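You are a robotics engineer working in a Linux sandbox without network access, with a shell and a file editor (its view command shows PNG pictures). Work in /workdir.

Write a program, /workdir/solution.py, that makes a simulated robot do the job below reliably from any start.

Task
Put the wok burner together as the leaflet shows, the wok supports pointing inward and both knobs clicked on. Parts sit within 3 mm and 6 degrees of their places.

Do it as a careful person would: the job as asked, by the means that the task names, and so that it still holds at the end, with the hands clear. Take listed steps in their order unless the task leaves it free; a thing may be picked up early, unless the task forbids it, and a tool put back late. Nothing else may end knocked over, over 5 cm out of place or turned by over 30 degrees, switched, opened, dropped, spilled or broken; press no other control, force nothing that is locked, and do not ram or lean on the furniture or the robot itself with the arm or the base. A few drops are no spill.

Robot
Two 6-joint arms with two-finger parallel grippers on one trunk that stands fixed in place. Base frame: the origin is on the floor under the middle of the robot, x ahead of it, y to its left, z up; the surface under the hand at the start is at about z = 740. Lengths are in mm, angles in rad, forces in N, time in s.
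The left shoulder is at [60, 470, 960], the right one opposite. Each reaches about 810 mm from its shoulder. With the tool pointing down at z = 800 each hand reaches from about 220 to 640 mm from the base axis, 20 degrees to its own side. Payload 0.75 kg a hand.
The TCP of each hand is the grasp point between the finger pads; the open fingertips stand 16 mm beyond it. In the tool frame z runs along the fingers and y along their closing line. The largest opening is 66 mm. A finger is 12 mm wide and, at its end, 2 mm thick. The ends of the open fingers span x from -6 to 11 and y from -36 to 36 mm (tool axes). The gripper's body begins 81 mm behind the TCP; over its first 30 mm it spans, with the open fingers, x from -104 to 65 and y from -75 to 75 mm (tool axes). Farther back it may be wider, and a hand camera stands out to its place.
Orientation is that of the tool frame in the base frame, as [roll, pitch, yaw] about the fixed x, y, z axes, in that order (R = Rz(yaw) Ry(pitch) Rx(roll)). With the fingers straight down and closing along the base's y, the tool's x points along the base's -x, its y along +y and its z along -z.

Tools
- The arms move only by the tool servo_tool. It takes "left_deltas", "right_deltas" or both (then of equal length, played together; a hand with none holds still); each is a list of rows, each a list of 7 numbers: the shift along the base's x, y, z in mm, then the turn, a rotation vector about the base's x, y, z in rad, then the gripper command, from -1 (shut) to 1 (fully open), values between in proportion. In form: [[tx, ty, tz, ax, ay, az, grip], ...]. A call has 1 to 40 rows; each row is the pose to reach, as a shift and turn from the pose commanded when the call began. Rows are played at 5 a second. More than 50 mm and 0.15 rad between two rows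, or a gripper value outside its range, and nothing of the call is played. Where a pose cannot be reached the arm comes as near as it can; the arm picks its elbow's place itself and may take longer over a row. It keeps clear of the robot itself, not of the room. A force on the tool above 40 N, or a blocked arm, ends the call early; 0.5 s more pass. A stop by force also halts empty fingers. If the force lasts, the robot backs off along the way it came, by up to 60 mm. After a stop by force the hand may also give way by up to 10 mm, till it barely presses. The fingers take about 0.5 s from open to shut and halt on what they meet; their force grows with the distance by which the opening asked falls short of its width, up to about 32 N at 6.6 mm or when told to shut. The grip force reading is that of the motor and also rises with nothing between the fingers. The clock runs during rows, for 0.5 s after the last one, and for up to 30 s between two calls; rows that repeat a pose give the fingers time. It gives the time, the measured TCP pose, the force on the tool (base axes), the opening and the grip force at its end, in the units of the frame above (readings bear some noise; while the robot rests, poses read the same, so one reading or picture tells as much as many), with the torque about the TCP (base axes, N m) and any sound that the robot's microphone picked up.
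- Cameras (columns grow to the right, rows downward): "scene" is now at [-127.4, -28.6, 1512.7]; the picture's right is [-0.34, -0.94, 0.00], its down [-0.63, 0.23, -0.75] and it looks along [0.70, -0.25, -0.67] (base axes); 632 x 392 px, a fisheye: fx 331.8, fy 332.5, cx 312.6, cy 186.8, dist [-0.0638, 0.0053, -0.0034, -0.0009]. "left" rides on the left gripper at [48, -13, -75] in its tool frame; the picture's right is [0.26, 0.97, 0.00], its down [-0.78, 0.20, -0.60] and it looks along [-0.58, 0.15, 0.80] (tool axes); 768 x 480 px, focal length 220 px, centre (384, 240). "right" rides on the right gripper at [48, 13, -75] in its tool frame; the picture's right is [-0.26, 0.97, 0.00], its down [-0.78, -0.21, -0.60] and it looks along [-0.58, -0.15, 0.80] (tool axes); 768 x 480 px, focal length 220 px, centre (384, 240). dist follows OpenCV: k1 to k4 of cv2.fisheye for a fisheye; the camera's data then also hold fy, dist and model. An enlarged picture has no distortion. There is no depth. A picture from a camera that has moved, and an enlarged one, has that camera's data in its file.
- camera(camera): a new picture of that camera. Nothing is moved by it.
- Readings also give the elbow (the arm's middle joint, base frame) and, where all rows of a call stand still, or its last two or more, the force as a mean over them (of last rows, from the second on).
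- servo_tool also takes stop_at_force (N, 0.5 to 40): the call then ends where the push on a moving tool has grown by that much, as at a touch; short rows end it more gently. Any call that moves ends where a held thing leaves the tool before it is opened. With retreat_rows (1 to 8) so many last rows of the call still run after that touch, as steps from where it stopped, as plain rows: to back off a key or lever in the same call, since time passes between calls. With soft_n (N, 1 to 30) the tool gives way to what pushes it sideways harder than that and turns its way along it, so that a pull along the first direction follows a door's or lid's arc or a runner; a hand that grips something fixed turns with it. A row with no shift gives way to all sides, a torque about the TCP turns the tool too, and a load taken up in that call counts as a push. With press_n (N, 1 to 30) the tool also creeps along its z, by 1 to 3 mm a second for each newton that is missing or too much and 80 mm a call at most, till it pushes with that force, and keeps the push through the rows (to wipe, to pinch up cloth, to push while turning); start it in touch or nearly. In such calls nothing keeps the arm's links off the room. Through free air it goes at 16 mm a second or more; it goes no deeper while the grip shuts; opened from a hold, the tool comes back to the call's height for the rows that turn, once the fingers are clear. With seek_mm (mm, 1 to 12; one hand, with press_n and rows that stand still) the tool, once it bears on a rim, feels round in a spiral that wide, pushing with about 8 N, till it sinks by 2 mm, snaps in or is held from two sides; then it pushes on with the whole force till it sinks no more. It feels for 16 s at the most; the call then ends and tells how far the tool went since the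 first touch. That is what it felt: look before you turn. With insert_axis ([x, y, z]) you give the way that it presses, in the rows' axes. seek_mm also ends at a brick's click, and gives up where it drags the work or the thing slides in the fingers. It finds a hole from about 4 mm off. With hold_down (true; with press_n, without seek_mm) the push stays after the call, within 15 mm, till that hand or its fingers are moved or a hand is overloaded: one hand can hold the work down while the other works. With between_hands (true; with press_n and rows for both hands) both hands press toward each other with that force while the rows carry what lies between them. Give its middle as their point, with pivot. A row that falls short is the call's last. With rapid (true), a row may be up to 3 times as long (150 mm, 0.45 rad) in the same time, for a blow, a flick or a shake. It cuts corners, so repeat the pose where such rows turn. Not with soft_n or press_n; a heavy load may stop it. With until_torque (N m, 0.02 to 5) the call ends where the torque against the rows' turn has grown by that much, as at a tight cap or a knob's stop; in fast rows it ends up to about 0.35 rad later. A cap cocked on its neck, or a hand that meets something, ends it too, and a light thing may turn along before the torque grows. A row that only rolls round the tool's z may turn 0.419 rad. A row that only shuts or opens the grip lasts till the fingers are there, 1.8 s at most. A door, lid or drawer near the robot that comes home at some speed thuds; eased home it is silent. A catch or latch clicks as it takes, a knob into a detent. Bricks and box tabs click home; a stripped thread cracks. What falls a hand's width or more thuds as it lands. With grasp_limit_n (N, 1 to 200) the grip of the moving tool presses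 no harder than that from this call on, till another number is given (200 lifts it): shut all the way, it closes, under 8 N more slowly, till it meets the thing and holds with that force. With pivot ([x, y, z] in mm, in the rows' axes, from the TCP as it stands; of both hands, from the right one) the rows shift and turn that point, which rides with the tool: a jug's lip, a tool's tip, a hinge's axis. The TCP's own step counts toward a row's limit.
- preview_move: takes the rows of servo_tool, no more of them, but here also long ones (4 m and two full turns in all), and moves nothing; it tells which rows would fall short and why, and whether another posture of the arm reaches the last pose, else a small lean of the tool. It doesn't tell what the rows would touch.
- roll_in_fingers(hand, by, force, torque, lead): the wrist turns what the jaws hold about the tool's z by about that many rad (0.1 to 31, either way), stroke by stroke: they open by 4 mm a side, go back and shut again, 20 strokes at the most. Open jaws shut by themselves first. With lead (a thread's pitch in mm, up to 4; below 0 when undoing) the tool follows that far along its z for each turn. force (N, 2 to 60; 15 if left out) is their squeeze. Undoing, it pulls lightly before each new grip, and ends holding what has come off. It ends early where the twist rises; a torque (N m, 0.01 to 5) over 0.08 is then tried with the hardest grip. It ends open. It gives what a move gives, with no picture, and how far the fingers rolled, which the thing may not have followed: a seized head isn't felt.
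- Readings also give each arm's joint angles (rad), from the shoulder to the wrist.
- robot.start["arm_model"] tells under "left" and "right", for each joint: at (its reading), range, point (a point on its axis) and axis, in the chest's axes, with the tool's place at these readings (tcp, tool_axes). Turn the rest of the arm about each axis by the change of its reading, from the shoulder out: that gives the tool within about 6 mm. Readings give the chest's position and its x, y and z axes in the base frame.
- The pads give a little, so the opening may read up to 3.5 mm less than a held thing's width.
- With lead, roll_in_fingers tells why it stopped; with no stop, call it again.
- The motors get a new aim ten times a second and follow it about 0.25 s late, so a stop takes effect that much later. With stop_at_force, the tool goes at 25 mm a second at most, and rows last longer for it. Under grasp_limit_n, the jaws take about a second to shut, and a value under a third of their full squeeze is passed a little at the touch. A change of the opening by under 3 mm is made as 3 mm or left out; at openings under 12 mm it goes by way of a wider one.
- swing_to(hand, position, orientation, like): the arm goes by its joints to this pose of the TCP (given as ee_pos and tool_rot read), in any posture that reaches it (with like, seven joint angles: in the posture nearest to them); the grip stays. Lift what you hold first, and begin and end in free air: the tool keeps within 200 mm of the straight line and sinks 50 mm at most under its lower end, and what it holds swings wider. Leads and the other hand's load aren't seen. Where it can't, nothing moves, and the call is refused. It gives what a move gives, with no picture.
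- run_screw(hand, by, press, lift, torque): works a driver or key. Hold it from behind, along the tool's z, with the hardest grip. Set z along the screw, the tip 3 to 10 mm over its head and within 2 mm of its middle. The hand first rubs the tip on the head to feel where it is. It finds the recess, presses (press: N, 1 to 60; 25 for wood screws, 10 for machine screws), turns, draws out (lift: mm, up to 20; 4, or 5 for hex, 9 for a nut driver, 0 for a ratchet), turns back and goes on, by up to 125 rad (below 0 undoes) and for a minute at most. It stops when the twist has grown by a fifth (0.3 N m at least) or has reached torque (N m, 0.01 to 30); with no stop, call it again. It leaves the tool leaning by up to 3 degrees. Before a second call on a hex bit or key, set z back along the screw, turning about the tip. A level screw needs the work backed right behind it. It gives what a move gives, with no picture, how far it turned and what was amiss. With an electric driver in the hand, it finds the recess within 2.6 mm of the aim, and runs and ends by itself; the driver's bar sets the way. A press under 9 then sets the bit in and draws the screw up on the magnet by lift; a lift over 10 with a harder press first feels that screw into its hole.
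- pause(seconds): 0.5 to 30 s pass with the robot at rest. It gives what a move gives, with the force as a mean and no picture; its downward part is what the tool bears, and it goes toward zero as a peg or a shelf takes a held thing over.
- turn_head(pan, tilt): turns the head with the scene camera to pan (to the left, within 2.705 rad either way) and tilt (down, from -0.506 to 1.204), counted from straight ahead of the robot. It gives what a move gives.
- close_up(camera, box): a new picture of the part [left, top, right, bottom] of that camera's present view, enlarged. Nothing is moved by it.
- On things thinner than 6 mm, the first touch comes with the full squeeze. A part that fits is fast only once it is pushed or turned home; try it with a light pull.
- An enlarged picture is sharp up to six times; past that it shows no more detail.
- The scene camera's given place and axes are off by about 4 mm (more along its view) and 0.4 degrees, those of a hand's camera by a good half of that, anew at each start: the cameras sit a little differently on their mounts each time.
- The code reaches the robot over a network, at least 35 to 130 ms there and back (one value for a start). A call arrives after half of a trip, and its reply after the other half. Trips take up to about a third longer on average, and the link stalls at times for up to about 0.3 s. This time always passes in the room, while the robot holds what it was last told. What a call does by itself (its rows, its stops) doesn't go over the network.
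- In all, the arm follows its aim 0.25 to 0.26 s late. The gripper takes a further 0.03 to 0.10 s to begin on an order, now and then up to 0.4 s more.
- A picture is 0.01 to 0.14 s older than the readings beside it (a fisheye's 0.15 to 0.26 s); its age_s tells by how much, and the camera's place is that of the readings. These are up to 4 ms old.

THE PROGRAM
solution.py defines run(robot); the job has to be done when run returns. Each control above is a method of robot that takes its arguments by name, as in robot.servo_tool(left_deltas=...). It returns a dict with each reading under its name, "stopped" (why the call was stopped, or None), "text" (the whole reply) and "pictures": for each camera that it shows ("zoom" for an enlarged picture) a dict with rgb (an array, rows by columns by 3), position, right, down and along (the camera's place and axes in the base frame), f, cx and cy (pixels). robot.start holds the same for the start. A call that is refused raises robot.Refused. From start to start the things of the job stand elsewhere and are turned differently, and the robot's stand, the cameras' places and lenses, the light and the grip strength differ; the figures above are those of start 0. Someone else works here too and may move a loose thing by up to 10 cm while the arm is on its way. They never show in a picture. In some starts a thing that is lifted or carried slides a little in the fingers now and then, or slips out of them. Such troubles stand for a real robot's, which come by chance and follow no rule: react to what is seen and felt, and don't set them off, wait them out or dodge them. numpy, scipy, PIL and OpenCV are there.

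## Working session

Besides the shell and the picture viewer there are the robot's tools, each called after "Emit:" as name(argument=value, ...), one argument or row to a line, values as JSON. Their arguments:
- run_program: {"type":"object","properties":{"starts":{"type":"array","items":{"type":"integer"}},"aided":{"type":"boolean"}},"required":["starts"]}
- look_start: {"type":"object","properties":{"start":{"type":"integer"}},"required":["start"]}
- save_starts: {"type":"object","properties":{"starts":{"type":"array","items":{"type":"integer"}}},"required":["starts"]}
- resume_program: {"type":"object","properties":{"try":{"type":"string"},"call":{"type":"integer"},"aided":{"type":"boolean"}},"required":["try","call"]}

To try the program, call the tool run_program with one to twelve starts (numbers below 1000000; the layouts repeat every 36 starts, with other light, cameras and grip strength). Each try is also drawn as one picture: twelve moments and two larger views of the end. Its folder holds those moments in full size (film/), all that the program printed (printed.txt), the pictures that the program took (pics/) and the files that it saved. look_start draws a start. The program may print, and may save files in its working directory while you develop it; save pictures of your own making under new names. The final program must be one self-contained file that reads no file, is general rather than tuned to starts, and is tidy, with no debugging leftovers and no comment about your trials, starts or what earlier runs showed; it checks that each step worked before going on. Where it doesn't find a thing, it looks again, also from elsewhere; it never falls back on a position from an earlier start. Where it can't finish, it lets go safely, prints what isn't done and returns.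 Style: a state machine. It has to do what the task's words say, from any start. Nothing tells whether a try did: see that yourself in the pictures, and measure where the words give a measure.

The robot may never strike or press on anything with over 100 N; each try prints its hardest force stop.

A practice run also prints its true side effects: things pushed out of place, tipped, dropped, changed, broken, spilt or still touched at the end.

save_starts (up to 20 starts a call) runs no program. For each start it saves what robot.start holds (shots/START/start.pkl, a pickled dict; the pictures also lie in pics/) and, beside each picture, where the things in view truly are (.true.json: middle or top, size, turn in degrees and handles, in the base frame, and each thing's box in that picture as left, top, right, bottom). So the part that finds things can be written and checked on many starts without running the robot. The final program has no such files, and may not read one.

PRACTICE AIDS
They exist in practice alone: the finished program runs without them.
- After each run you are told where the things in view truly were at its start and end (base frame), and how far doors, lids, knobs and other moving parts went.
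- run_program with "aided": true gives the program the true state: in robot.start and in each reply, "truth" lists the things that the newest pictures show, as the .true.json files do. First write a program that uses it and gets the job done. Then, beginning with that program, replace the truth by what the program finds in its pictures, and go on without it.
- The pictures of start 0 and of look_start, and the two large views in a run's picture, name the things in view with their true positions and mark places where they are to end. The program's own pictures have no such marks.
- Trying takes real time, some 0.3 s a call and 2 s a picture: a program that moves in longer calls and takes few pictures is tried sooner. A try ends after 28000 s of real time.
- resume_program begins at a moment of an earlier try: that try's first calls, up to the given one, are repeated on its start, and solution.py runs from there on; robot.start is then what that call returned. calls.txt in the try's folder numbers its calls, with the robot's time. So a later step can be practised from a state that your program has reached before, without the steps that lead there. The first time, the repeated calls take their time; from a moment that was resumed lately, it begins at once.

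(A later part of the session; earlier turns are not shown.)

```bash
cd /workdir && sed -n 305,345p src/i_task.py; cat src/e_arm.py src/f_eyes.py
```

```text
        quality = camera.locate(view, part, spread(0.3, 0.2, 0.1, 0.5) if part.stands else spread(0.5, 0.5, 1, 2), self.screens(part))
        trace("look", quality, (part.pose - before)[:3, 3], (arm.tool - part.pose @ self.plan.grasp)[:3, 3], arm.errors * 1e3)  # dev
        show("look", view, [part.body], [camera.fingers])  # dev
        if not quality:
            arm.glide(shifted(arm.tool, UP * 20))
            return self.lose_part
        goal = part.pose @ self.plan.grasp
        arm.glide(shifted(goal, way_out * 2))
        for _ in range(3):
            if norm(apply(arm.tool, PINCH) - apply(goal, PINCH)) < (1.8 if part.stands else 1.2):
                break
            arm.nudge(goal, free=True)
        trace("at grasp", (inv(goal) @ arm.tool)[:3, 3])  # dev
        return self.grip

    def grip(self):
        arm, part, kind = self.arm, self.part, self.kind
        arm.fingers(0)
        if not self.pinches():
            return self.drop_out
        self.grasp = inv(part.pose) @ arm.tool
        self.grasp = self.grasp @ pose((0, apply(inv(self.grasp), apply(self.plan.grasp, PINCH))[1], 0))
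        if self.plan.seat is not None and max(misfit(kind, self.seat, self.held)[:2]) < 3.5:
            return self.centre
        arm.bear(kind.weight, apply(inv(self.grasp), UP * kind.height / 2))
        self.misses = 0
        for hand in self.arms:
            hand.heard = ""
        arm.glide(shifted(arm.tool, UP * 18), 6.0)
        if self.held[2, 3] < part.pose[2, 3] + 5:
            return self.give_back
        arm.glide(shifted(arm.tool, UP * 14))
        if not self.check_hold(self.camera.take(Thing(kind, self.held).bounds(10))):
            return self.drop_out
        return self.carry if self.plan.seat is not None else self.set_down

    def give_back(self):
        """The arm cannot lift the part from here."""
        trace("GIVE BACK")  # dev
        self.arm.shunned.append(self.arm.joints)
        self.arm.nudge(shifted(self.part.pose, -UP * 2) @ self.grasp, 4.0)


# ---------------------------------------------------------------- the arms

SIDES = ("left", "right")

# How far a joint trails its command (rad): by its own weight, by friction, and by friction under that weight.
SAG = np.array([0, 19.5, 7.0, 0, 0, 0]) * 1e-3
FRICTION = np.array([3.0, 8.0, 6.5, 2.5, 4.5, 3.0]) * 1e-3
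DRAG = np.array([0, 10.0, 1.5, 0, 0, 0]) * 1e-3
STIFFNESS = np.array([40, 120, 250, 15, 37, 8]) * 1e3            # N mm per rad
LEEWAY = np.array([150, 35, 100, 150, 120, 150]) * 1e-3          # rad to keep from the joints' limits
MISREADING = np.array([15, 15, 18, 40, 35, 45]) * 1e-3           # rad by which the joints may be read wrong


def spin(angle, axis):
    """Rotation matrices about x, y or z (axis 0, 1 or 2) for an array of angles."""
    i, j = (axis + 1) % 3, (axis + 2) % 3
    R = np.zeros(np.shape(angle) + (3, 3))
    R[..., axis, axis] = 1
    R[..., i, i] = R[..., j, j] = np.cos(angle)
    R[..., j, i] = np.sin(angle)
    R[..., i, j] = -R[..., j, i]
    return R


def tool_turn(heading, lean, slant=0.0):
    """Fingers down, leaning toward the heading; the camera looks that way from behind them."""
    return spin(heading, 2) @ spin(slant, 0) @ spin(math.pi - np.asarray(lean), 1)


class Chain:
    """An arm's geometry. Joints: waist, shoulder, elbow, forearm roll, wrist bend, tool roll."""

    def __init__(self, start, side):
        model = start["arm_model"][side]
        points = np.array(model["point"]) + start["chest position"]
        upper = points[3] - points[1]
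        self.shoulder = points[1]
        self.upper, self.fore = norm(upper), norm(points[5] - points[3])
        self.hand = norm(np.array(model["tcp"]) + start["chest position"] - points[5])
        self.crook = angle_between(upper, UP) - model["at"][1]
        self.limits = np.array(model["range"])[[0, 1, 3, 4, 5, 6]]

    def _links(self, q):
        q = np.moveaxis(q, -1, 0)
        waist = spin(q[0], 2)
        elbow = self.shoulder + (waist @ spin(q[1] + self.crook, 1))[..., 2] * self.upper
        fore = waist @ spin(q[1] + q[2], 1)
        wrist = elbow + fore[..., 2] * self.fore
        rolled = fore @ spin(q[3], 2)
        R = rolled @ spin(q[4], 1) @ spin(q[5], 2)
        axes = UP, waist[..., 1], waist[..., 1], fore[..., 2], rolled[..., 1], R[..., 2]
        return pose(wrist + R[..., 2] * self.hand, R), axes, (self.shoulder, self.shoulder, elbow, wrist, wrist, wrist)

    def forward(self, q):
        return self._links(q)[0]

    def jacobian(self, q, point):
        """The shift of a point that rides with the tool, and its turn, for each joint."""
        axes, pivots = map(np.array, self._links(q)[1:])
        return np.vstack([np.cross(axes, point - pivots).T, axes.T])

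    def load(self, q):
        """The share of the arm's own weight that bears on each joint."""
        _, shoulder, elbow, roll, bend, _ = np.moveaxis(q, -1, 0)
        fore = np.sin(shoulder + elbow) * (1 + 0.25 * np.cos(bend)) + 0.25 * np.cos(shoulder + elbow) * np.sin(bend) * np.cos(roll)
        return np.multiply.outer(np.sin(shoulder + self.crook), [0, 1, 0, 0, 0, 0]) + np.multiply.outer(fore, [0, 0.6, 1, 0, 0, 0])

    def inverse(self, T):
        """Joints for one pose or many, and the millimetres of reach that are left."""
        R = T[..., :3, :3]
        x, y, z = np.moveaxis(T[..., :3, 3] - R[..., 2] * self.hand - self.shoulder, -1, 0)
        wanted = np.sqrt(x * x + y * y + z * z)
        far = np.clip(wanted, 40, self.upper + self.fore - 2)
        rise = np.arctan2(np.hypot(x, y), z)
        upper = rise - np.arccos((far ** 2 + self.upper ** 2 - self.fore ** 2) / (2 * far * self.upper))
        fore = rise + np.arccos((far ** 2 + self.fore ** 2 - self.upper ** 2) / (2 * far * self.fore))
        waist, shoulder = np.arctan2(y, x), upper - self.crook
        W = np.swapaxes(spin(waist, 2) @ spin(fore, 1), -1, -2) @ R
        q = [waist, shoulder, fore - shoulder, np.arctan2(W[..., 1, 2], W[..., 0, 2]),
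             np.arccos(np.clip(W[..., 2, 2], -1, 1)), np.arctan2(W[..., 2, 1], -W[..., 2, 0])]
        return np.stack(q, -1), self.upper + self.fore - wanted


class Blocked(Exception):
    """A move ended early, or far from its aim."""


class Arm:
    """Moves one arm by its joints, leading each by its lag, and keeps track of how its readings err."""

    def __init__(self, robot, side):
        self.robot, self.side = robot, side
        self.chain = Chain(robot.start, side)
        self.heard = ""
        self.note(robot.start)
        self.command = self.joints
        self.opening = 66.0                           # as commanded
        self.way = np.zeros(6)                        # the sense in which each joint moved last
        self.burden = 0.0, np.zeros(3)                # the weight that it bears, and where (tool axes)
        self.trim = np.zeros(6)                       # lag beyond the usual, with this burden
        self.errors = np.zeros(6)                     # true minus read joint angles
        self.doubt = np.diag(MISREADING ** 2)         # their covariance
        self.shunned = []                             # postures in which it was blocked
        self.home = pose((260, self.chain.shoulder[1] * 1.02, 1040), tool_turn(0, 10 * DEG))
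        self.parked = False

    def note(self, reply):
        turn = Rotation.from_euler("xyz", reply[self.side + "_tool_rot"]).as_matrix()
        self.read = pose(reply[self.side + "_ee_pos"], turn)
        self.gap = reply[self.side + "_finger_gap"]
        self.force = np.array(reply[self.side + "_force"])
        self.flipped = reply[self.side + "_joint angles"][5] < 0
        self.heard += reply["text"]

    @property
    def joints(self):
        return self.chain.inverse(self.read)[0]

    @property
    def tool(self):
        """Where the tool is believed to be."""
        return self.chain.forward(self.joints + self.errors)

    def solve(self, T):
        return self.chain.inverse(T)[0] - self.errors

    def strain(self, T):
        """A cost that grows near the end of the reach, a joint's limit or a straight wrist."""
        q, spare = self.chain.inverse(T)
        q -= self.errors
        room = (np.minimum(q - self.chain.limits[:, 0], self.chain.limits[:, 1] - q) / LEEWAY).min(-1)
        bend = q[..., 4]
        cost = (3 * ramp(spare, 45, 10) ** 2 + 3 * ramp(bend, 0.65, 0.25) ** 2 + 3 * ramp(room, 3.3, 1) ** 2
                + 0.25 * q[..., 3] ** 2 + 0.12 * q[..., 5] ** 2)
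        for posture in self.shunned:
            cost = cost + 5 * (np.abs(q - posture).max(-1) < 0.2)
        return np.where((spare > 5) & (bend > 0.25) & (room > 1) & (np.abs(q[..., 3]) < 1.9), cost, np.inf)

    def overload(self, T, weight):
        """A cost that grows as the shoulder nears the most that it can lift."""
        reach = np.linalg.norm(T[..., :2, 3] - self.chain.shoulder[:2], axis=-1)
        load = self.chain.load(self.chain.inverse(T)[0])[..., 1] + weight * reach / 3000
        return 12 * np.maximum((load - 1.72) / 0.18, 0) ** 3

    def bear(self, weight, point=np.zeros(3)):
        self.burden, self.trim = (weight, point), np.zeros(6)

    def lag(self, q, way):
        load, (weight, point) = self.chain.load(q), self.burden
        droop = self.chain.jacobian(q, apply(self.chain.forward(q), point))[2] * weight / STIFFNESS
        return way * (FRICTION + DRAG * np.abs(load)) - SAG * load + droop + self.trim

    def swing(self, T):
        """Swings through free air to a pose as read, after which the commanded pose is known."""
        angles = Rotation.from_matrix(T[:3, :3]).as_euler("xyz")
        q = self.chain.inverse(T)[0]
        self.note(self.robot.swing_to(hand=self.side, position=T[:3, 3].tolist(), orientation=angles.tolist(),
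                                      like=np.insert(q, 2, 0).tolist()))
        self.command, self.way = q, np.zeros(6)

    def swing_home(self):
        self.swing(self.home)
        self.parked = True

    def retreat(self):
        """Rises clear of whatever has stopped it. Short of its aim it knows its command only roughly, till it swings."""
        self.shunned.append(self.joints)
        grip = float(np.clip(self.opening / 33 - 1, -1, 1))
        self.note(self.robot.servo_tool(**{self.side + "_deltas": [[0, 0, 8 * k, 0, 0, 0, grip] for k in range(1, 9)]}))
        try:
            self.swing(shifted(self.read, UP * 20) if not self.flipped else self.home)
        except self.robot.Refused:
            self.swing(self.home)

    def rows_between(self, a, b):
        """Joint positions after a, up to b, no farther apart than two rows may be."""
        A, B = self.chain.forward(a), self.chain.forward(b)
        if norm(B[:3, 3] - A[:3, 3]) < 48 and norm(rotvec(B @ inv(A))) < 0.145:
            return [b]
        return self.rows_between(a, (a + b) / 2) + self.rows_between((a + b) / 2, b)

    def play(self, commands):
        """Plays joint commands, one a row."""
        grip = float(np.clip(self.opening / 33 - 1, -1, 1))
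        path = [q for a, b in zip([self.command, *commands], commands) for q in self.rows_between(a, b)]
        self.parked = False
        while path:
            origin, rows = self.chain.forward(self.command), []
            while path and len(rows) < 40 and (not rows or norm(rows[-1][3:6]) < 2.4):
                self.command = path.pop(0)
                T = self.chain.forward(self.command)
                rows.append([*(T[:3, 3] - origin[:3, 3]).tolist(), *rotvec(T @ inv(origin)).tolist(), grip])
            reply = self.robot.servo_tool(**{self.side + "_deltas": rows})
            self.note(reply)
            trace_reply(self, reply)  # dev
            if "commanded pose is now the measured one" in reply["text"]:
                self.command, self.way = self.joints, np.zeros(6)
            if reply["stopped"] or "out of reach" in reply["text"]:
                raise Blocked(reply["stopped"] or "out of reach")

    def track(self, aims):
        """Leads the joints through the aims, and tells by how much they fell short of the last."""
        start = reached = self.joints
        command, commands = self.command, []
        for aim in aims:
            moving = np.abs(aim - reached) > 0.0005
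            self.way = np.where(moving, np.sign(aim - reached), self.way)
            reached = np.where(moving, aim, reached)
            command = np.where(reached != start, reached + self.lag(reached, self.way), command)
            commands.append(command)
        self.play(commands)
        log_move(self, start, reached, len(aims))  # dev
        return reached - self.joints

    def follow(self, corners, speed=40.0):
        """Goes through the given joint positions at about speed millimetres a row, easing off and in."""
        corners = [self.joints, *corners]
        dense = [corners[0]]
        for a, b in zip(corners, corners[1:]):
            count = int(np.abs(b - a).max() / 0.03) + 1
            dense += [a + (b - a) * (k + 1) / count for k in range(count)]
        poses = self.chain.forward(np.array(dense))
        steps = [max(norm(B[:3, 3] - A[:3, 3]), 330 * norm(rotvec(B @ inv(A))), 130 * np.abs(b - a).max())
                 for A, B, a, b in zip(poses, poses[1:], dense, dense[1:])]
        length = np.cumsum([0, *steps])
        for count in itertools.count(1):
            paces = np.minimum(1, 0.3 * np.minimum(np.arange(count, 0, -1), np.arange(1, count + 1)))
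            if paces.sum() * speed >= length[-1]:
                break
        marks = np.cumsum(paces) / paces.sum() * length[-1]
        self.track(np.array([np.interp(marks, length, column) for column in np.array(dense).T]).T)
        if norm(self.read[:3, 3] - poses[-1][:3, 3]) > 20 or self.flipped:
            raise Blocked("fell short")

    def line(self, start, end):
        """Joint positions along a straight move of the tool. Where the wrist would straighten, it stays as it is."""
        turn, shift = rotvec(end @ inv(start)), end[:3, 3] - start[:3, 3]
        count = int(max(norm(shift) / 8, norm(turn) / 0.04)) + 1
        path, stiff = [self.solve(start)], False
        for share in (np.arange(count) + 1) / count:
            q = self.solve(twist(start[:3, 3], shift * share, turn * share) @ start)
            stiff = stiff or q[4] < min(0.2, path[-1][4])
            path.append(np.clip(np.r_[q[:3], path[-1][3:]] if stiff else q, *(self.chain.limits + [0.02, -0.02]).T))
        return path

    def glide(self, goal, speed=10.0):
        self.follow(self.line(self.tool, goal), speed)

    def nudge(self, goal, pace=2.0, free=False):
        """A short, slow move. One through free air also shows how much the joints lag."""
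        start, aim = self.joints, self.solve(goal)
        count = int(norm(goal[:3, 3] - self.tool[:3, 3]) / pace) + 1
        short = self.track([start + (aim - start) * (k + 1) / count for k in range(count)])
        if free:
            self.trim = self.trim + 0.3 * np.clip(short, -0.012, 0.012)

    def push(self, force, point, rows=4):
        """Adds a force (N, base axes) at a point to what the tool exerts."""
        step = self.chain.jacobian(self.joints + self.errors, point)[:3].T @ force / STIFFNESS
        self.play([self.command + step * (k + 1) / rows for k in range(rows)])

    def fingers(self, opening, rows=3):
        self.opening = opening
        self.play([self.command] * rows)


# ---------------------------------------------------------------- the cameras

TABLE = 740.0


def table_colour(view, middle, half):
    """The colour of the bare table round a place, from a view with untouched colours."""
    marks = np.linspace(-half, half, 40)
    pixels = view.project([[(middle[0] + x, middle[1] + y, TABLE) for x in marks] for y in marks])
    colours = view.sample(pixels)[lookup(view.clear, pixels) > 0.9]
    light = colours.sum(1)
    low, high = np.percentile(light, (50, 85))
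    return colours[(light >= low) & (light <= high)].mean(0)


def enlargement(lens, points):
    """The box of a camera's picture that takes in the points."""
    pixels = np.clip(lens.project(points), 0, lens.size - 1)
    low, high = pixels.min(0), pixels.max(0)
    shape = lens.size if lens.dist is None else np.full(2, lens.size.min())
    half = shape / 2 * np.clip(((high - low) / shape).max(), 0.17, 0.99)
    middle = np.clip((low + high) / 2, half, lens.size - half)
    return np.r_[middle - half, middle + half].tolist()


class HandCamera:
    """Takes a hand's pictures, and learns from what they show where the hand really is."""

    def __init__(self, arm):
        self.arm = arm
        self.lens = View(arm.robot.start["pictures"][arm.side], (1, 1, 1))
        self.given = self.mount = inv(arm.read) @ self.lens.pose
        self.white = np.ones(3)
        self.last_joints = arm.joints

    @property
    def fingers(self):
        return finger_shape(self.arm.gap, 1.0), self.arm.tool

    def take(self, points=None):
        """A new picture, enlarged to take in the points if there are any."""
        arm = self.arm
        if points is None:
            picture = arm.robot.camera(camera=arm.side)["pictures"][arm.side]
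        else:
            self.lens.pose = arm.tool @ self.mount
            picture = arm.robot.close_up(camera=arm.side, box=enlargement(self.lens, points))["pictures"]["zoom"]
        view = View(picture, self.white)
        view.meta = {k: picture[k] for k in ("position", "f", "cx", "cy")}, self.white  # dev
        arm.read = view.pose @ inv(self.given)
        view.pose = arm.tool @ self.mount
        view.screen([self.fingers])
        view.image /= np.clip(np.percentile(view.image[::6, ::6].mean(2), 85), 0.45, 1.1)
        travel = min(norm(arm.joints - self.last_joints), 1.0)
        arm.doubt = arm.doubt + np.eye(6) * (0.001 + 0.004 * travel) ** 2
        self.last_joints = arm.joints
        return view

    def adjust(self, place):
        """Takes the table's colour from round a place, and the camera's true mount from the fingers."""
        picture = self.arm.robot.camera(camera=self.arm.side)["pictures"][self.arm.side]
        view = View(picture, (1, 1, 1))
        view.screen([self.fingers])
        self.white = table_colour(view, place, 150)
        view = View(picture, self.white)
        view.pose = self.given
        match = fit(view, [(finger_shape(self.arm.gap), np.eye(4))], view.eye, spread(1.5, 1.5, 0.15, 0.15), (4, 2, 1.4))
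        if match.quality > 0.3:
            self.mount = inv(match.motion) @ self.given

    def locate(self, view, thing, looseness, screens=(), span=0.0, yaws=(0.0,), least=0.4):
        """Fits the thing to the view, and shares the difference between its pose and the arm's errors."""
        arm, pivot, shape = self.arm, thing.middle, thing.kind.shape
        screens = [self.fingers, *screens]
        J = arm.chain.jacobian(arm.joints + arm.errors, pivot)
        covariance = J @ arm.doubt @ J.T + looseness
        starts, step = [np.eye(4)], max(2.5, span / 12)
        if span:
            found = scan(view, shape, [twist(thing.middle, 0, UP * yaw) @ thing.pose for yaw in yaws], span, step)[0]
            starts.append(found @ inv(thing.pose))
        log_fit("locate", view, [thing.body], screens, pivot=pivot, covariance=covariance, motion=starts[-1], step=step)  # dev
        match = max((fit(view, [thing.body], pivot, covariance, (2 * step, step, 1.2, 0.8), screens, start)
                     for start in starts), key=lambda match: match.quality)
        if match.quality < 0.5:
            doubt = arm.doubt + np.diag((MISREADING / 3) ** 2)
            wider = J @ doubt @ J.T + looseness
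            starts = [pose(view.pose[:3, :2] @ offset) for offset in itertools.product((-9, -4.5, 0, 4.5, 9), repeat=2)]
            other = search(view, [thing.body], pivot, wider, starts, screens)
            trace("  searched", match.quality, other.quality)  # dev
            if other.quality > match.quality + 0.15:
                match, covariance, arm.doubt = other, wider, doubt
        if match.quality < least:
            return 0.0
        share = looseness @ np.linalg.solve(covariance, np.r_[apply(match.motion, pivot) - pivot, rotvec(match.motion)])
        moved = twist(pivot, share[:3], share[3:])
        arm.errors = arm.chain.inverse(moved @ inv(match.motion) @ arm.tool)[0] - arm.joints
        blend = covariance + np.linalg.inv(match.information + 1e-6 * np.eye(6))
        arm.doubt = arm.doubt - arm.doubt @ J.T @ np.linalg.solve(blend, J @ arm.doubt)
        view.pose = arm.tool @ self.mount
        thing.pose = moved @ thing.pose
        return match.quality

    def measure(self, view, kind, grasp, screens=()):
        """How a held part lies in the fingers: the tool's pose in the part's frame, and how well that fits.

        If it is not where it was, it may have slid down, swung about the line between the pads, or sagged."""
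        tool = self.arm.tool
        part, pivot = tool @ inv(grasp), apply(tool, PINCH)
        bodies, screens = [(kind.shape, part)], [self.fingers, *screens]
        log_fit("hold", view, bodies, screens, pivot=pivot, tool=tool)  # dev
        best = fit(view, bodies, pivot, spread(0.8, 0.8, 1.2, 1.2), (2, 1.2, 0.8), screens)
        if best.quality < 0.55:
            starts = [twist(pivot, -UP * slide, tool[:3, 1] * swing * DEG)
                      for slide in (0, 4, 8, -3) for swing in (0, -7, 7, -14, 14, -22, 22)]
            if kind.wall:
                starts += [twist(pivot, 0, tool[:3, :3] @ turn * DEG) for turn in itertools.product((-8, -4, 4, 8), (-6, 0, 6), (0,))]
            other = search(view, bodies, pivot, spread(1.5, 2, 3, 3), starts, screens)
            best = other if other.quality > best.quality + 0.15 else best
        return inv(best.motion @ part) @ tool, best.quality
```

```bash
cd /workdir && cat src/c_vision.py src/d_parts.py
```

```text
# ---------------------------------------------------------------- pictures

def ramp(x, low, high):
    return np.clip((x - low) / (high - low), 0, 1)


def likeness(rgb, paint):
    """How much each colour, taken relative to the table's, looks like the paint (0 to 1)."""
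    r, g, b = np.moveaxis(np.log(rgb + 0.04), -1, 0)
    light = (r + g + b) / 3
    cold, ruddy = b - (r + g) / 2, r - g
    plain = ramp(np.abs(cold - 0.15), 0.55, 0.35) * ramp(np.abs(ruddy + 0.04), 0.35, 0.2)
    if paint == BLUE:
        return ramp(b - r, 0.18, 0.38) * ramp(light, -0.2, -0.45)
    if paint == BRASS:
        return ramp(-cold, 0.2, 0.5) * ramp(ruddy, 0.6, 0.45)
    if paint == RED:
        return ramp(ruddy, 0.12, 0.3) * ramp(g - b, 0.5, 0.3)
    if paint == BLACK:
        return ramp(light, -0.85, -1.25) * ramp(np.abs(cold - 0.1), 0.65, 0.4) * ramp(ruddy, 0.45, 0.3)
    if paint == WHITE:
        return plain * ramp(light, -1.0, -0.6)
    return plain * ramp(light, -1.7, -1.2)


class View:
    """One picture, with its camera's pose as the robot reads it."""

    def __init__(self, picture, white):
        self.image = picture["rgb"].astype(np.float32) / np.asarray(white, np.float32)
        axes = np.array([picture["right"], picture["down"], picture["along"]], float).T
        self.pose = pose(picture["position"], Rotation.from_matrix(axes).as_matrix())
        self.f = picture["f"]
        self.centre = np.array([picture["cx"], picture["cy"]]) - 0.5
        self.dist = picture.get("dist") if picture.get("model") == "fisheye" else None
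        self.size = np.array(self.image.shape[1::-1])
        self.blurred, self.maps = {}, {}
        self.clear = np.ones(self.image.shape[:2], np.float32)

    @property
    def eye(self):
        return self.pose[:3, 3]

    def project(self, points):
        q = (np.asarray(points, float) - self.eye) @ self.pose[:3, :3]
        flat = q[..., :2] / np.maximum(q[..., 2:], 1.0)
        if self.dist is not None:
            radius = np.linalg.norm(flat, axis=-1, keepdims=True) + 1e-9
            angle = np.arctan(radius)
            flat *= angle / radius * np.polyval([*self.dist[::-1], 1], angle ** 2)
        return flat * self.f + self.centre

    def rays(self, pixels):
        flat = (np.asarray(pixels, float) - self.centre) / self.f
        return np.concatenate([flat, np.ones_like(flat[..., :1])], -1) @ self.pose[:3, :3].T

    def on_plane(self, pixels, z):
        rays = self.rays(pixels)
        return self.eye + rays * (z - self.eye[2]) / rays[..., 2:]

    def shows(self, pixels, margin=0):
        return ((pixels >= margin) & (pixels <= self.size - 1 - margin)).all(-1)

    def sample(self, pixels, blur=0.7):
        if blur not in self.blurred:
            self.blurred[blur] = cv2.GaussianBlur(self.image, (0, 0), blur)
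        grid = np.ascontiguousarray(pixels, np.float32)
        return cv2.remap(self.blurred[blur], grid, None, cv2.INTER_LINEAR, borderMode=cv2.BORDER_REPLICATE)

    def screen(self, bodies):
        """Notes which pixels the bodies cover."""
        width, height = self.size // 4
        pixels = np.stack(np.meshgrid(np.arange(width), np.arange(height)), -1).reshape(-1, 2) * 4 + 1.5
        rays = unit(self.rays(pixels))
        clear = np.ones(len(pixels), np.float32)
        for shape, T in bodies:
            near = np.linalg.norm(np.cross(rays, T[:3, 3] - self.eye), axis=1) < shape.extent
            clear[near] *= shape.first_hit(apply(inv(T), self.eye), apply(inv(T), self.eye + 2000 * rays[near])) > 1
        self.clear *= cv2.resize(cv2.erode(clear.reshape(height, width), None), tuple(map(int, self.size)))

    def map(self, paint, blur):
        """The likeness to a paint or, with none, the strength of edges by twice their direction."""
        blur = 2 ** (round(2 * math.log2(max(blur, 0.7))) / 2)
        if (paint, blur) not in self.maps:
            if paint is None:
                logs = np.log(cv2.GaussianBlur(self.image, (0, 0), max(0.8, blur / 3)) + 0.1)
                slope = (cv2.Sobel(logs, -1, 1, 0) + 1j * cv2.Sobel(logs, -1, 0, 1)) / 8 * max(1.2, blur / 3)
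                doubled = (slope ** 2).mean(2)
                doubled = doubled / (np.abs(doubled) + 0.015 ** 2)
                plane = np.dstack([doubled.real, doubled.imag])
            else:
                plane = likeness(cv2.GaussianBlur(self.image, (0, 0), 0.7), paint)
            self.maps[paint, blur] = cv2.GaussianBlur(plane.astype(np.float32), (0, 0), blur)
        return self.maps[paint, blur]


def lookup(plane, pixels):
    """Values at a table of pixels; nought outside the picture."""
    return cv2.remap(plane, np.ascontiguousarray(pixels, np.float32), None, cv2.INTER_LINEAR)


class Contour:
    """The visible contour points of some bodies in one view, and the picture's edges near them."""

    def __init__(self, view, bodies, screens=(), creases=False):
        eye = view.eye
        pieces = []
        for shape, T in bodies:
            points, tangents, outward, paints, rims = shape.outline(apply(inv(T), eye))
            pieces.append((apply(T, points), tangents @ T[:3, :3].T, outward @ T[:3, :3].T, paints, rims))
        points, tangents, outward, paints, rims = map(np.concatenate, zip(*pieces))
        normals = np.cross(tangents, unit(points - eye))
        keep = (np.linalg.norm(normals, axis=1) > 0.2) & view.shows(view.project(points), 3)
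        keep &= ((points - eye) @ view.pose[:3, 2] > 15) & (rims | creases)
        normals = unit(normals) * np.sign((normals * outward).sum(1) + 1e-9)[:, None]
        points, normals, paints, rims, outward = (a[keep] for a in (points, normals, paints, rims, outward))
        probes = points + 0.25 * np.where(rims[:, None], normals, unit(outward))
        keep = np.ones(len(points), bool)
        for number, (shape, T) in enumerate((*screens, *bodies)):
            back = inv(T)
            hits = shape.first_hit(apply(back, eye), apply(back, probes[keep]))
            if number >= len(screens) and not shape.faint:
                rims[keep] &= np.isinf(hits)
            keep[keep] = hits > 1
        self.view = view
        self.points, self.normals, self.paints, self.rims = (a[keep] for a in (points, normals, paints, rims))
        self.pixels = view.project(self.points)
        plane = self.normals @ view.pose[:3, :2]
        self.across = unit(plane)
        self.gain = view.f / np.linalg.norm(plane, axis=1) / ((self.points - eye) @ view.pose[:3, 2])

    def search(self, reach, count=3):
        """Looks across the contour for edges, up to reach pixels away; keeps the likeliest."""
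        if not len(self.points):
            self.offsets = self.merits = np.zeros((0, count))
            return self
        stride = 1 if reach <= 14 else 2 if reach <= 32 else 4
        steps = np.arange(-int(reach / stride) - 4, int(reach / stride) + 5) * stride
        grid = self.pixels[:, None] + steps[None, :, None] * self.across[:, None]
        side = self.across[:, None, ::-1] * [1.5 * stride, -1.5 * stride]
        line = sum(self.view.sample(grid + k * side, 0.7 * stride) for k in (-1, 0, 1)) / 3
        slope = np.linalg.norm(line[:, 2:] - line[:, :-2], axis=2)
        level = np.linalg.norm(line[:, 1:-1], axis=2) + 0.25
        before, here, after = slope[:, 1:-3], slope[:, 2:-2], slope[:, 3:-1]
        merit = ramp(here / level[:, 2:-2], 0.015, 0.09) * ((here >= before) & (here > after))
        for paint in np.unique(self.paints):
            rows = self.paints == paint
            like = likeness(line[rows], paint)
            outside = np.minimum(like[:, 6:], like[:, 5:-1])
            if paint == BLACK:
                like = likeness(0.65 * line[rows], paint)      # it may have a sheen
            inside = np.maximum(like[:, :-6], like[:, 1:-5])
            if paint in (BLUE, BRASS, RED, BLACK):
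                fits = np.where(self.rims[rows, None], inside * (1 - 0.8 * outside), 0.6 * inside * outside)
            else:
                fits = 0.2 + 0.8 * inside if paint == STEEL else inside
            merit[rows] *= fits
        merit *= self.view.shows(grid[:, 3:-3], 2)
        places = steps[3:-3] + stride * 0.5 * (before - after) / np.minimum(before - 2 * here + after, -1e-6)
        best = np.argsort(-merit * (1 - 0.3 * np.abs(steps[3:-3]) / reach), axis=1)[:, :count]
        self.offsets = np.take_along_axis(places, best, 1)
        self.merits = np.take_along_axis(merit, best, 1)
        return self

    def jacobian(self, pivot):
        """Pixels across the contour for a shift of the bodies and a turn about the pivot."""
        return np.c_[self.normals, np.cross(self.points - pivot, self.normals)] * self.gain[:, None]


def agreement(offsets, merits, expected, width):
    """For each contour point the edge that agrees best with the expected offset, and its weight."""
    weights = merits / (1 + ((offsets - expected[:, None]) / width) ** 2) ** 2
    best = weights.argmax(1)[:, None]
    return np.take_along_axis(offsets, best, 1)[:, 0], np.take_along_axis(weights, best, 1)[:, 0]


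def scan(view, shape, poses, span, step):
    """Slides each pose level by up to span; gives the one that fits the picture best, and its score."""
    marks = np.arange(-int(span / step), int(span / step) + 1) * step
    shifts = np.array([(x, y, 0.0) for x in marks for y in marks if math.hypot(x, y) <= span + step / 2])
    best, top = poses[0], 0.0
    for T in poses:
        contour = Contour(view, [(shape, T)], creases=shape.faint)
        rows = np.flatnonzero(contour.paints != STEEL)
        rows = rows[::len(rows) // 150 + 1]
        if len(rows) < 12:
            continue
        points, across, paint = contour.points[rows], contour.across[rows], contour.paints[rows[0]]
        blur = 0.45 * step * float(np.median(contour.gain))
        pixels = view.project(points + shifts[:, None])
        weights = lookup(view.clear, pixels)
        if shape.faint:
            doubled = np.c_[across[:, 0] ** 2 - across[:, 1] ** 2, 2 * across[:, 0] * across[:, 1]]
            merits = (lookup(view.map(None, blur), pixels) * doubled).sum(2)
        else:
            plane, aside = view.map(paint, blur), across * (1 + 1.6 * blur)
            merits = lookup(plane, pixels - aside) * (1 - lookup(plane, pixels + aside))
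        scores = (merits * weights).sum(1) / np.maximum(weights.sum(1), 0.6 * len(rows))
        if scores.max() > top:
            best, top = shifted(T, shifts[scores.argmax()]), float(scores.max())
    return best, top


Match = collections.namedtuple("Match", "motion information quality count")


def fit(view, bodies, pivot, covariance, reaches, screens=(), motion=np.eye(4)):
    """Moves the bodies until their contours lie on the picture's edges.

    The covariance is that of their shift and their turn about the pivot; each reach (mm) is one round's."""
    prior = np.linalg.inv(covariance)
    faint, step = bodies[0][0].faint, bodies[0][0].step
    for reach in reaches:
        contour = Contour(view, [(shape, motion @ T) for shape, T in bodies], screens, faint or reach < 1.3)
        if len(contour.points) < 8:
            return Match(motion, np.zeros((6, 6)), 0.0, 0)
        gain = float(np.median(contour.gain))
        contour.search(max(reach * gain, 3))
        centre = apply(motion, pivot)
        J, gone, x = contour.jacobian(centre), np.r_[centre - pivot, rotvec(motion)], np.zeros(6)
        for width in np.maximum(np.geomspace(0.7, 0.2, 6) * reach * gain, 0.8):
            offsets, weights = agreement(contour.offsets, contour.merits, J @ x, width)
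            weights = weights * step / 5 / (0.4 * width ** 2 + (0.05 * gain) ** 2)
            information = J.T @ (J * weights[:, None])
            x = np.linalg.solve(information + prior, J.T @ (weights * offsets) - prior @ gone)
        motion = twist(centre, x[:3], x[3:]) @ motion
    judged = contour.rims | faint
    weights = agreement(contour.offsets, contour.merits, J @ x, max(0.7 * gain, 1.5))[1]
    return Match(motion, information, float(weights[judged].sum() / max(judged.sum(), 22)), int(judged.sum()))


def search(view, bodies, pivot, covariance, starts, screens=(), keep=4):
    """Fits roughly from each of the starting motions and finely from the likeliest; gives the best match."""
    def fit_from(start, reaches):
        match = fit(view, [(shape, start @ T) for shape, T in bodies], apply(start, pivot), covariance, reaches, screens)
        return match._replace(motion=match.motion @ start)

    def judged(match):
        return match._replace(quality=match.quality * min(match.count / usual, 1))     # a pose that hides itself proves little

    rough = [fit_from(start, (3.5,)) for start in starts]
    usual = max(0.7 * np.median([match.count for match in rough]), 1)
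    likeliest = sorted(map(judged, rough), key=lambda match: -match.quality)[:keep]
    return max((judged(fit_from(match.motion, (2.5, 1.2, 0.8))) for match in likeliest), key=lambda match: match.quality)


def spread(level, height, tilt, yaw):
    """A covariance for a shift (mm) and a turn (degrees)."""
    return np.diag(np.array([level, level, height, tilt * DEG, tilt * DEG, yaw * DEG]) ** 2)

# ---------------------------------------------------------------- the parts (mm, z up from their feet)

POST, PEG_FOOT, RAIL_TOP = 90.0, 71.5, 25.0
STEM_X, STEM_Y, KNOB_FOOT = -124.0, 34.0, 33.5
PIN_CIRCLE, PIN_FOOT = 46.0, 38.9
PLATFORM_FRONT, PLATFORM_TOP = 183.0, 101.0


def frame_shape():
    s = Shape(3.0)
    for k in range(4):
        side = upright(0, 0, 0, k * math.pi / 2)
        corner = side @ upright(POST, POST, 0, math.pi / 4)
        s.box((-10.75, 10.75), (-10.75, 10.75), (1.2, 71.3), BLUE, corner, bevel=1.0)
        s.box((-5.95, 5.95), (-5.95, 5.95), (70, 90), BLUE, corner)
        s.box((84.1, 95.9), (-88, 88), (14, 24.8), BLUE, side)
        s.box((87.5, 93.5), (-6, 6), (24, 34), BLUE, side, drawn=False)
    s.box((-112, 88), (-6.5, 6.5), (13.9, 24.3), BLUE)
    s.box((-6.2, 6.2), (-88, 88), (13.9, 24.3), BLUE)
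    s.turned([(8.9, 24), (8.9, 55.3), (6.9, 57.3), (0, 57.3)], BRASS)
    s.box((-137.8, -110.3), (-54.8, 54.8), (0, 31.3), BRASS, bevel=1.8)
    for y in (-STEM_Y, STEM_Y):
        s.turned([(3.5, 31), (3.5, 46.2), (2.5, 47.2), (0, 47.2)], STEEL, STEM_X, y)
    return s


def finger_shape(gap, grown=0.0):
    s = Shape(2.0)
    g = grown
    for side in (-1, 1):
        def at(rows):
            return [(x, side * (gap / 2 + y), z) for x, y, z in rows]
        tip = [(x, y, 16 + g) for x in (-0.8 - g, 8.6 + g) for y in (0, 0.4 + g)]
        neck = [(x, y, -45) for x in (-13.5 - g, 21.7 + g) for y in (0, 24 + g)]
        bulge = [(21 + (10 + g) * math.cos(a), y, -54 + (10 + g) * math.sin(a))
                 for a in np.arange(8) * math.pi / 4 for y in (0, 24)]
        s.block(at(tip + neck), BLACK)
        s.block(at(bulge + [(-16, 0, -45), (-18, 0, -60), (-18, 24, -60)]), BLACK, drawn=False)
        s.block(at(itertools.product((-16, 24), (0, 26), (-58, -85))), BLACK, drawn=False)
    return s


def cap_shape(radius):
    return Shape(1.5).turned([(0, 0), (radius - 0.1, 0), (radius - 0.1, 17.8), (radius + 2, 17.8), (radius + 2, 23.4),
                              (radius + 0.5, 24.9), (0, 24.9)], BRASS)


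def knob_shape(paint):
    return Shape(1.5).turned([(0, 0), (15.7, 0), (15.7, 20.1), (13.8, 22), (0, 22)], paint)


def support_shape():
    """The arm points along -x."""
    s = Shape(1.5).turned([(0, 0), (15, 0), (15, 32.5), (13.5, 34), (0, 34)], BLACK)
    corners = (-12, 20.2), (-12, 33.9), (-64, 27.6), (-64, 21.2)
    return s.block([(x, y, z) for y in (-4.25, 4.25) for x, z in corners], BLACK)


def head_shape():
    s = Shape(2.0).turned([(0, 0), (16, 0), (16, 38), (0, 38)], BLACK)
    s.turned([(8, 38), (8, 53.4), (6.5, 54.9), (0, 54.9)], STEEL)
    for k in range(6):
        spoke = upright(0, 0, 0, k * math.pi / 3)
        x, y, _ = apply(spoke, (PIN_CIRCLE, 0, 0))
        s.box((10, 40), (-5.6, 5.6), (27.7, 37.6), BLACK, spoke)
        s.turned([(0, 28.8), (11, 28.8), (11, 38), (0, 38)], BLACK, x, y)
        s.turned([(6, 38), (6, 53.4), (4.5, 54.9), (0, 54.9)], STEEL, x, y)
    return s


def pan_shape():
    return Shape(3.0, True).turned([(9.7, 0), (72, 0), (78, 18), (74.9, 18), (69, 2.9), (9.7, 2.9), (9.7, 0)], WHITE)


def ring_shape():
    return Shape(3.0, True).turned([(84.5, 0), (87, 0), (87, 60), (84.5, 60), (84.5, 0)], GREY)


def leaflet_shape():
    """An A3 board that leans back, seen from the middle of its foot."""
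    s = Shape(8.0, True).box((0, 4), (-210, 210), (0, 297), WHITE, pose(turn=rot((0, 23 * DEG, 0))))
    return s.box((20, 130), (-200, 200), (0, 40), WHITE, drawn=False)


def surroundings_shape():
    """What to keep clear of round the worktop, seen from the frame: the wall, the side table and its load."""
    s = Shape().box((460, 520), (-700, 700), (0, 600), WHITE, drawn=False)
    s.box((10, 460), (-800, -538), (0, 128), WHITE, drawn=False)
    return s.box((110, 460), (-800, -620), (0, 350), WHITE, drawn=False)


def platform_shape():
    """The robot's own platform and the feet of its arms, seen from the base axis at the worktop's height."""
    s = Shape().box((0, PLATFORM_FRONT), (-700, 700), (0, PLATFORM_TOP), BLACK, drawn=False)
    for y in (-470, 470):
        s.turned([(85, 0), (85, 145), (63, 145), (63, 185), (48, 185), (48, 290), (0, 290)], BLACK, 60, y)
    return s


@dataclasses.dataclass(eq=False)
class Kind:
    name: str
    shape: Shape
    count: int = 1
    height: float = 0.0
    radius: float = 0.0       # of the circle that it takes up on the table
    turns: int = 0            # how often it looks the same in a full turn; 0 if round
    entry: float = 0.0        # how high above its seat it meets what takes it
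    weight: float = 0.0       # N
    width: float = 0.0        # between the fingers
    holds: tuple = ()         # ways to grip it: at what height, and how far beyond the TCP
    wall: float = 0.0         # the radius of the wall that is gripped, if it is not taken across its middle
    slant: float = 0.0        # of that wall
    tumbles: tuple = ()       # how it may come to lie after a fall: degrees about x, then about y
    axes: tuple = (0, 180)    # the headings (degrees) at which it is then gripped

    def yaws(self, step):
        period = 2 * math.pi / self.turns if self.turns else step
        return np.arange(round(period / step)) * step

    def heights(self, T):
        """Its lowest and its highest point at a pose."""
        z = apply(T, self.shape.edges[:, :3])[:, 2]
        return z.min(), z.max()

    def rests(self):
        """The poses in which it can lie on a level surface, with its middle over the origin. The first is upright."""
        turns = Rotation.from_euler("xy", [(0, 0), *self.tumbles], degrees=True).as_matrix()
        poses = [pose(turn=R) @ pose(-UP * self.height / 2) for R in turns]
        return [shifted(T, -UP * self.heights(T)[0]) for T in poses]


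FRAME = Kind("frame", frame_shape(), height=90, radius=145, turns=1)
LEAFLET = Kind("leaflet", leaflet_shape(), height=275, radius=250, turns=1)
SURROUNDINGS = Kind("surroundings", surroundings_shape(), radius=800)
PLATFORM = Kind("platform", platform_shape(), radius=800)
PAN = Kind("drip pan", pan_shape(), 1, 18, 78, 0, 32.3, 1.0, 3, ((13, 9.5),), wall=74.5, slant=21 * DEG)
HEAD = Kind("burner head", head_shape(), 1, 55, 57, 6, 29.3, 1.8, 16, ((51, 9.5),), tumbles=((39.6, 0),), axes=(90, 270))
LARGE_CAP = Kind("large cap", cap_shape(15), 1, 25, 17, 0, 16, 0.5, 34, ((20, 4), (21, 11)), tumbles=((0, 83), (0, 180)))
SMALL_CAP = Kind("small cap", cap_shape(11), 6, 25, 13, 0, 16, 0.3, 26, ((20, 4), (21, 11)), tumbles=((0, 83), (0, 180)))
RING = Kind("wind ring", ring_shape(), 1, 60, 87, 0, 10, 1.5, 2.5, ((49, 4),), wall=85.7)
SUPPORT = Kind("wok support", support_shape(), 4, 34, 65, 1, 18, 0.7, 30, ((24, 4), (28, 11)),
               tumbles=((0, -23), (90, -10), (-90, -10), (180, 0)), axes=(0, 180, 80, 100, 260, 280))
RED_KNOB, BLACK_KNOB = (Kind(name, knob_shape(paint), 1, 22, 16, 0, 14, 0.1, 31, ((12, 7.5), (16, 11)), tumbles=((0, 90),))
                        for name, paint in (("red knob", RED), ("black knob", BLACK)))
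CAPS, KNOBS = (LARGE_CAP, SMALL_CAP), (RED_KNOB, BLACK_KNOB)
SNUG = (SUPPORT, *KNOBS)
STEPS = (PAN, HEAD, LARGE_CAP, SMALL_CAP, RING, SUPPORT, RED_KNOB, BLACK_KNOB)    # in the leaflet's order


class Thing:
    def __init__(self, kind, T):
        self.kind, self.pose = kind, T
        self.seat = None                  # the number of its seat, once it is in place
        self.drawn = None, None           # its heights as last drawn into a relief

    @property
    def middle(self):
        return apply(self.pose, UP * self.kind.height / 2)

    @property
    def stands(self):
        return self.pose[2, 2] > 0.98

    @property
    def body(self):
        return self.kind.shape, self.pose

    def bounds(self, margin):
        """Points round it, to aim a camera by."""
        radius, angles = self.kind.radius + margin, np.arange(8) * math.pi / 4
        return apply(self.pose, [(radius * math.cos(a), radius * math.sin(a), z)
                                 for a in angles for z in (-margin / 2, self.kind.height + margin / 2)])
```

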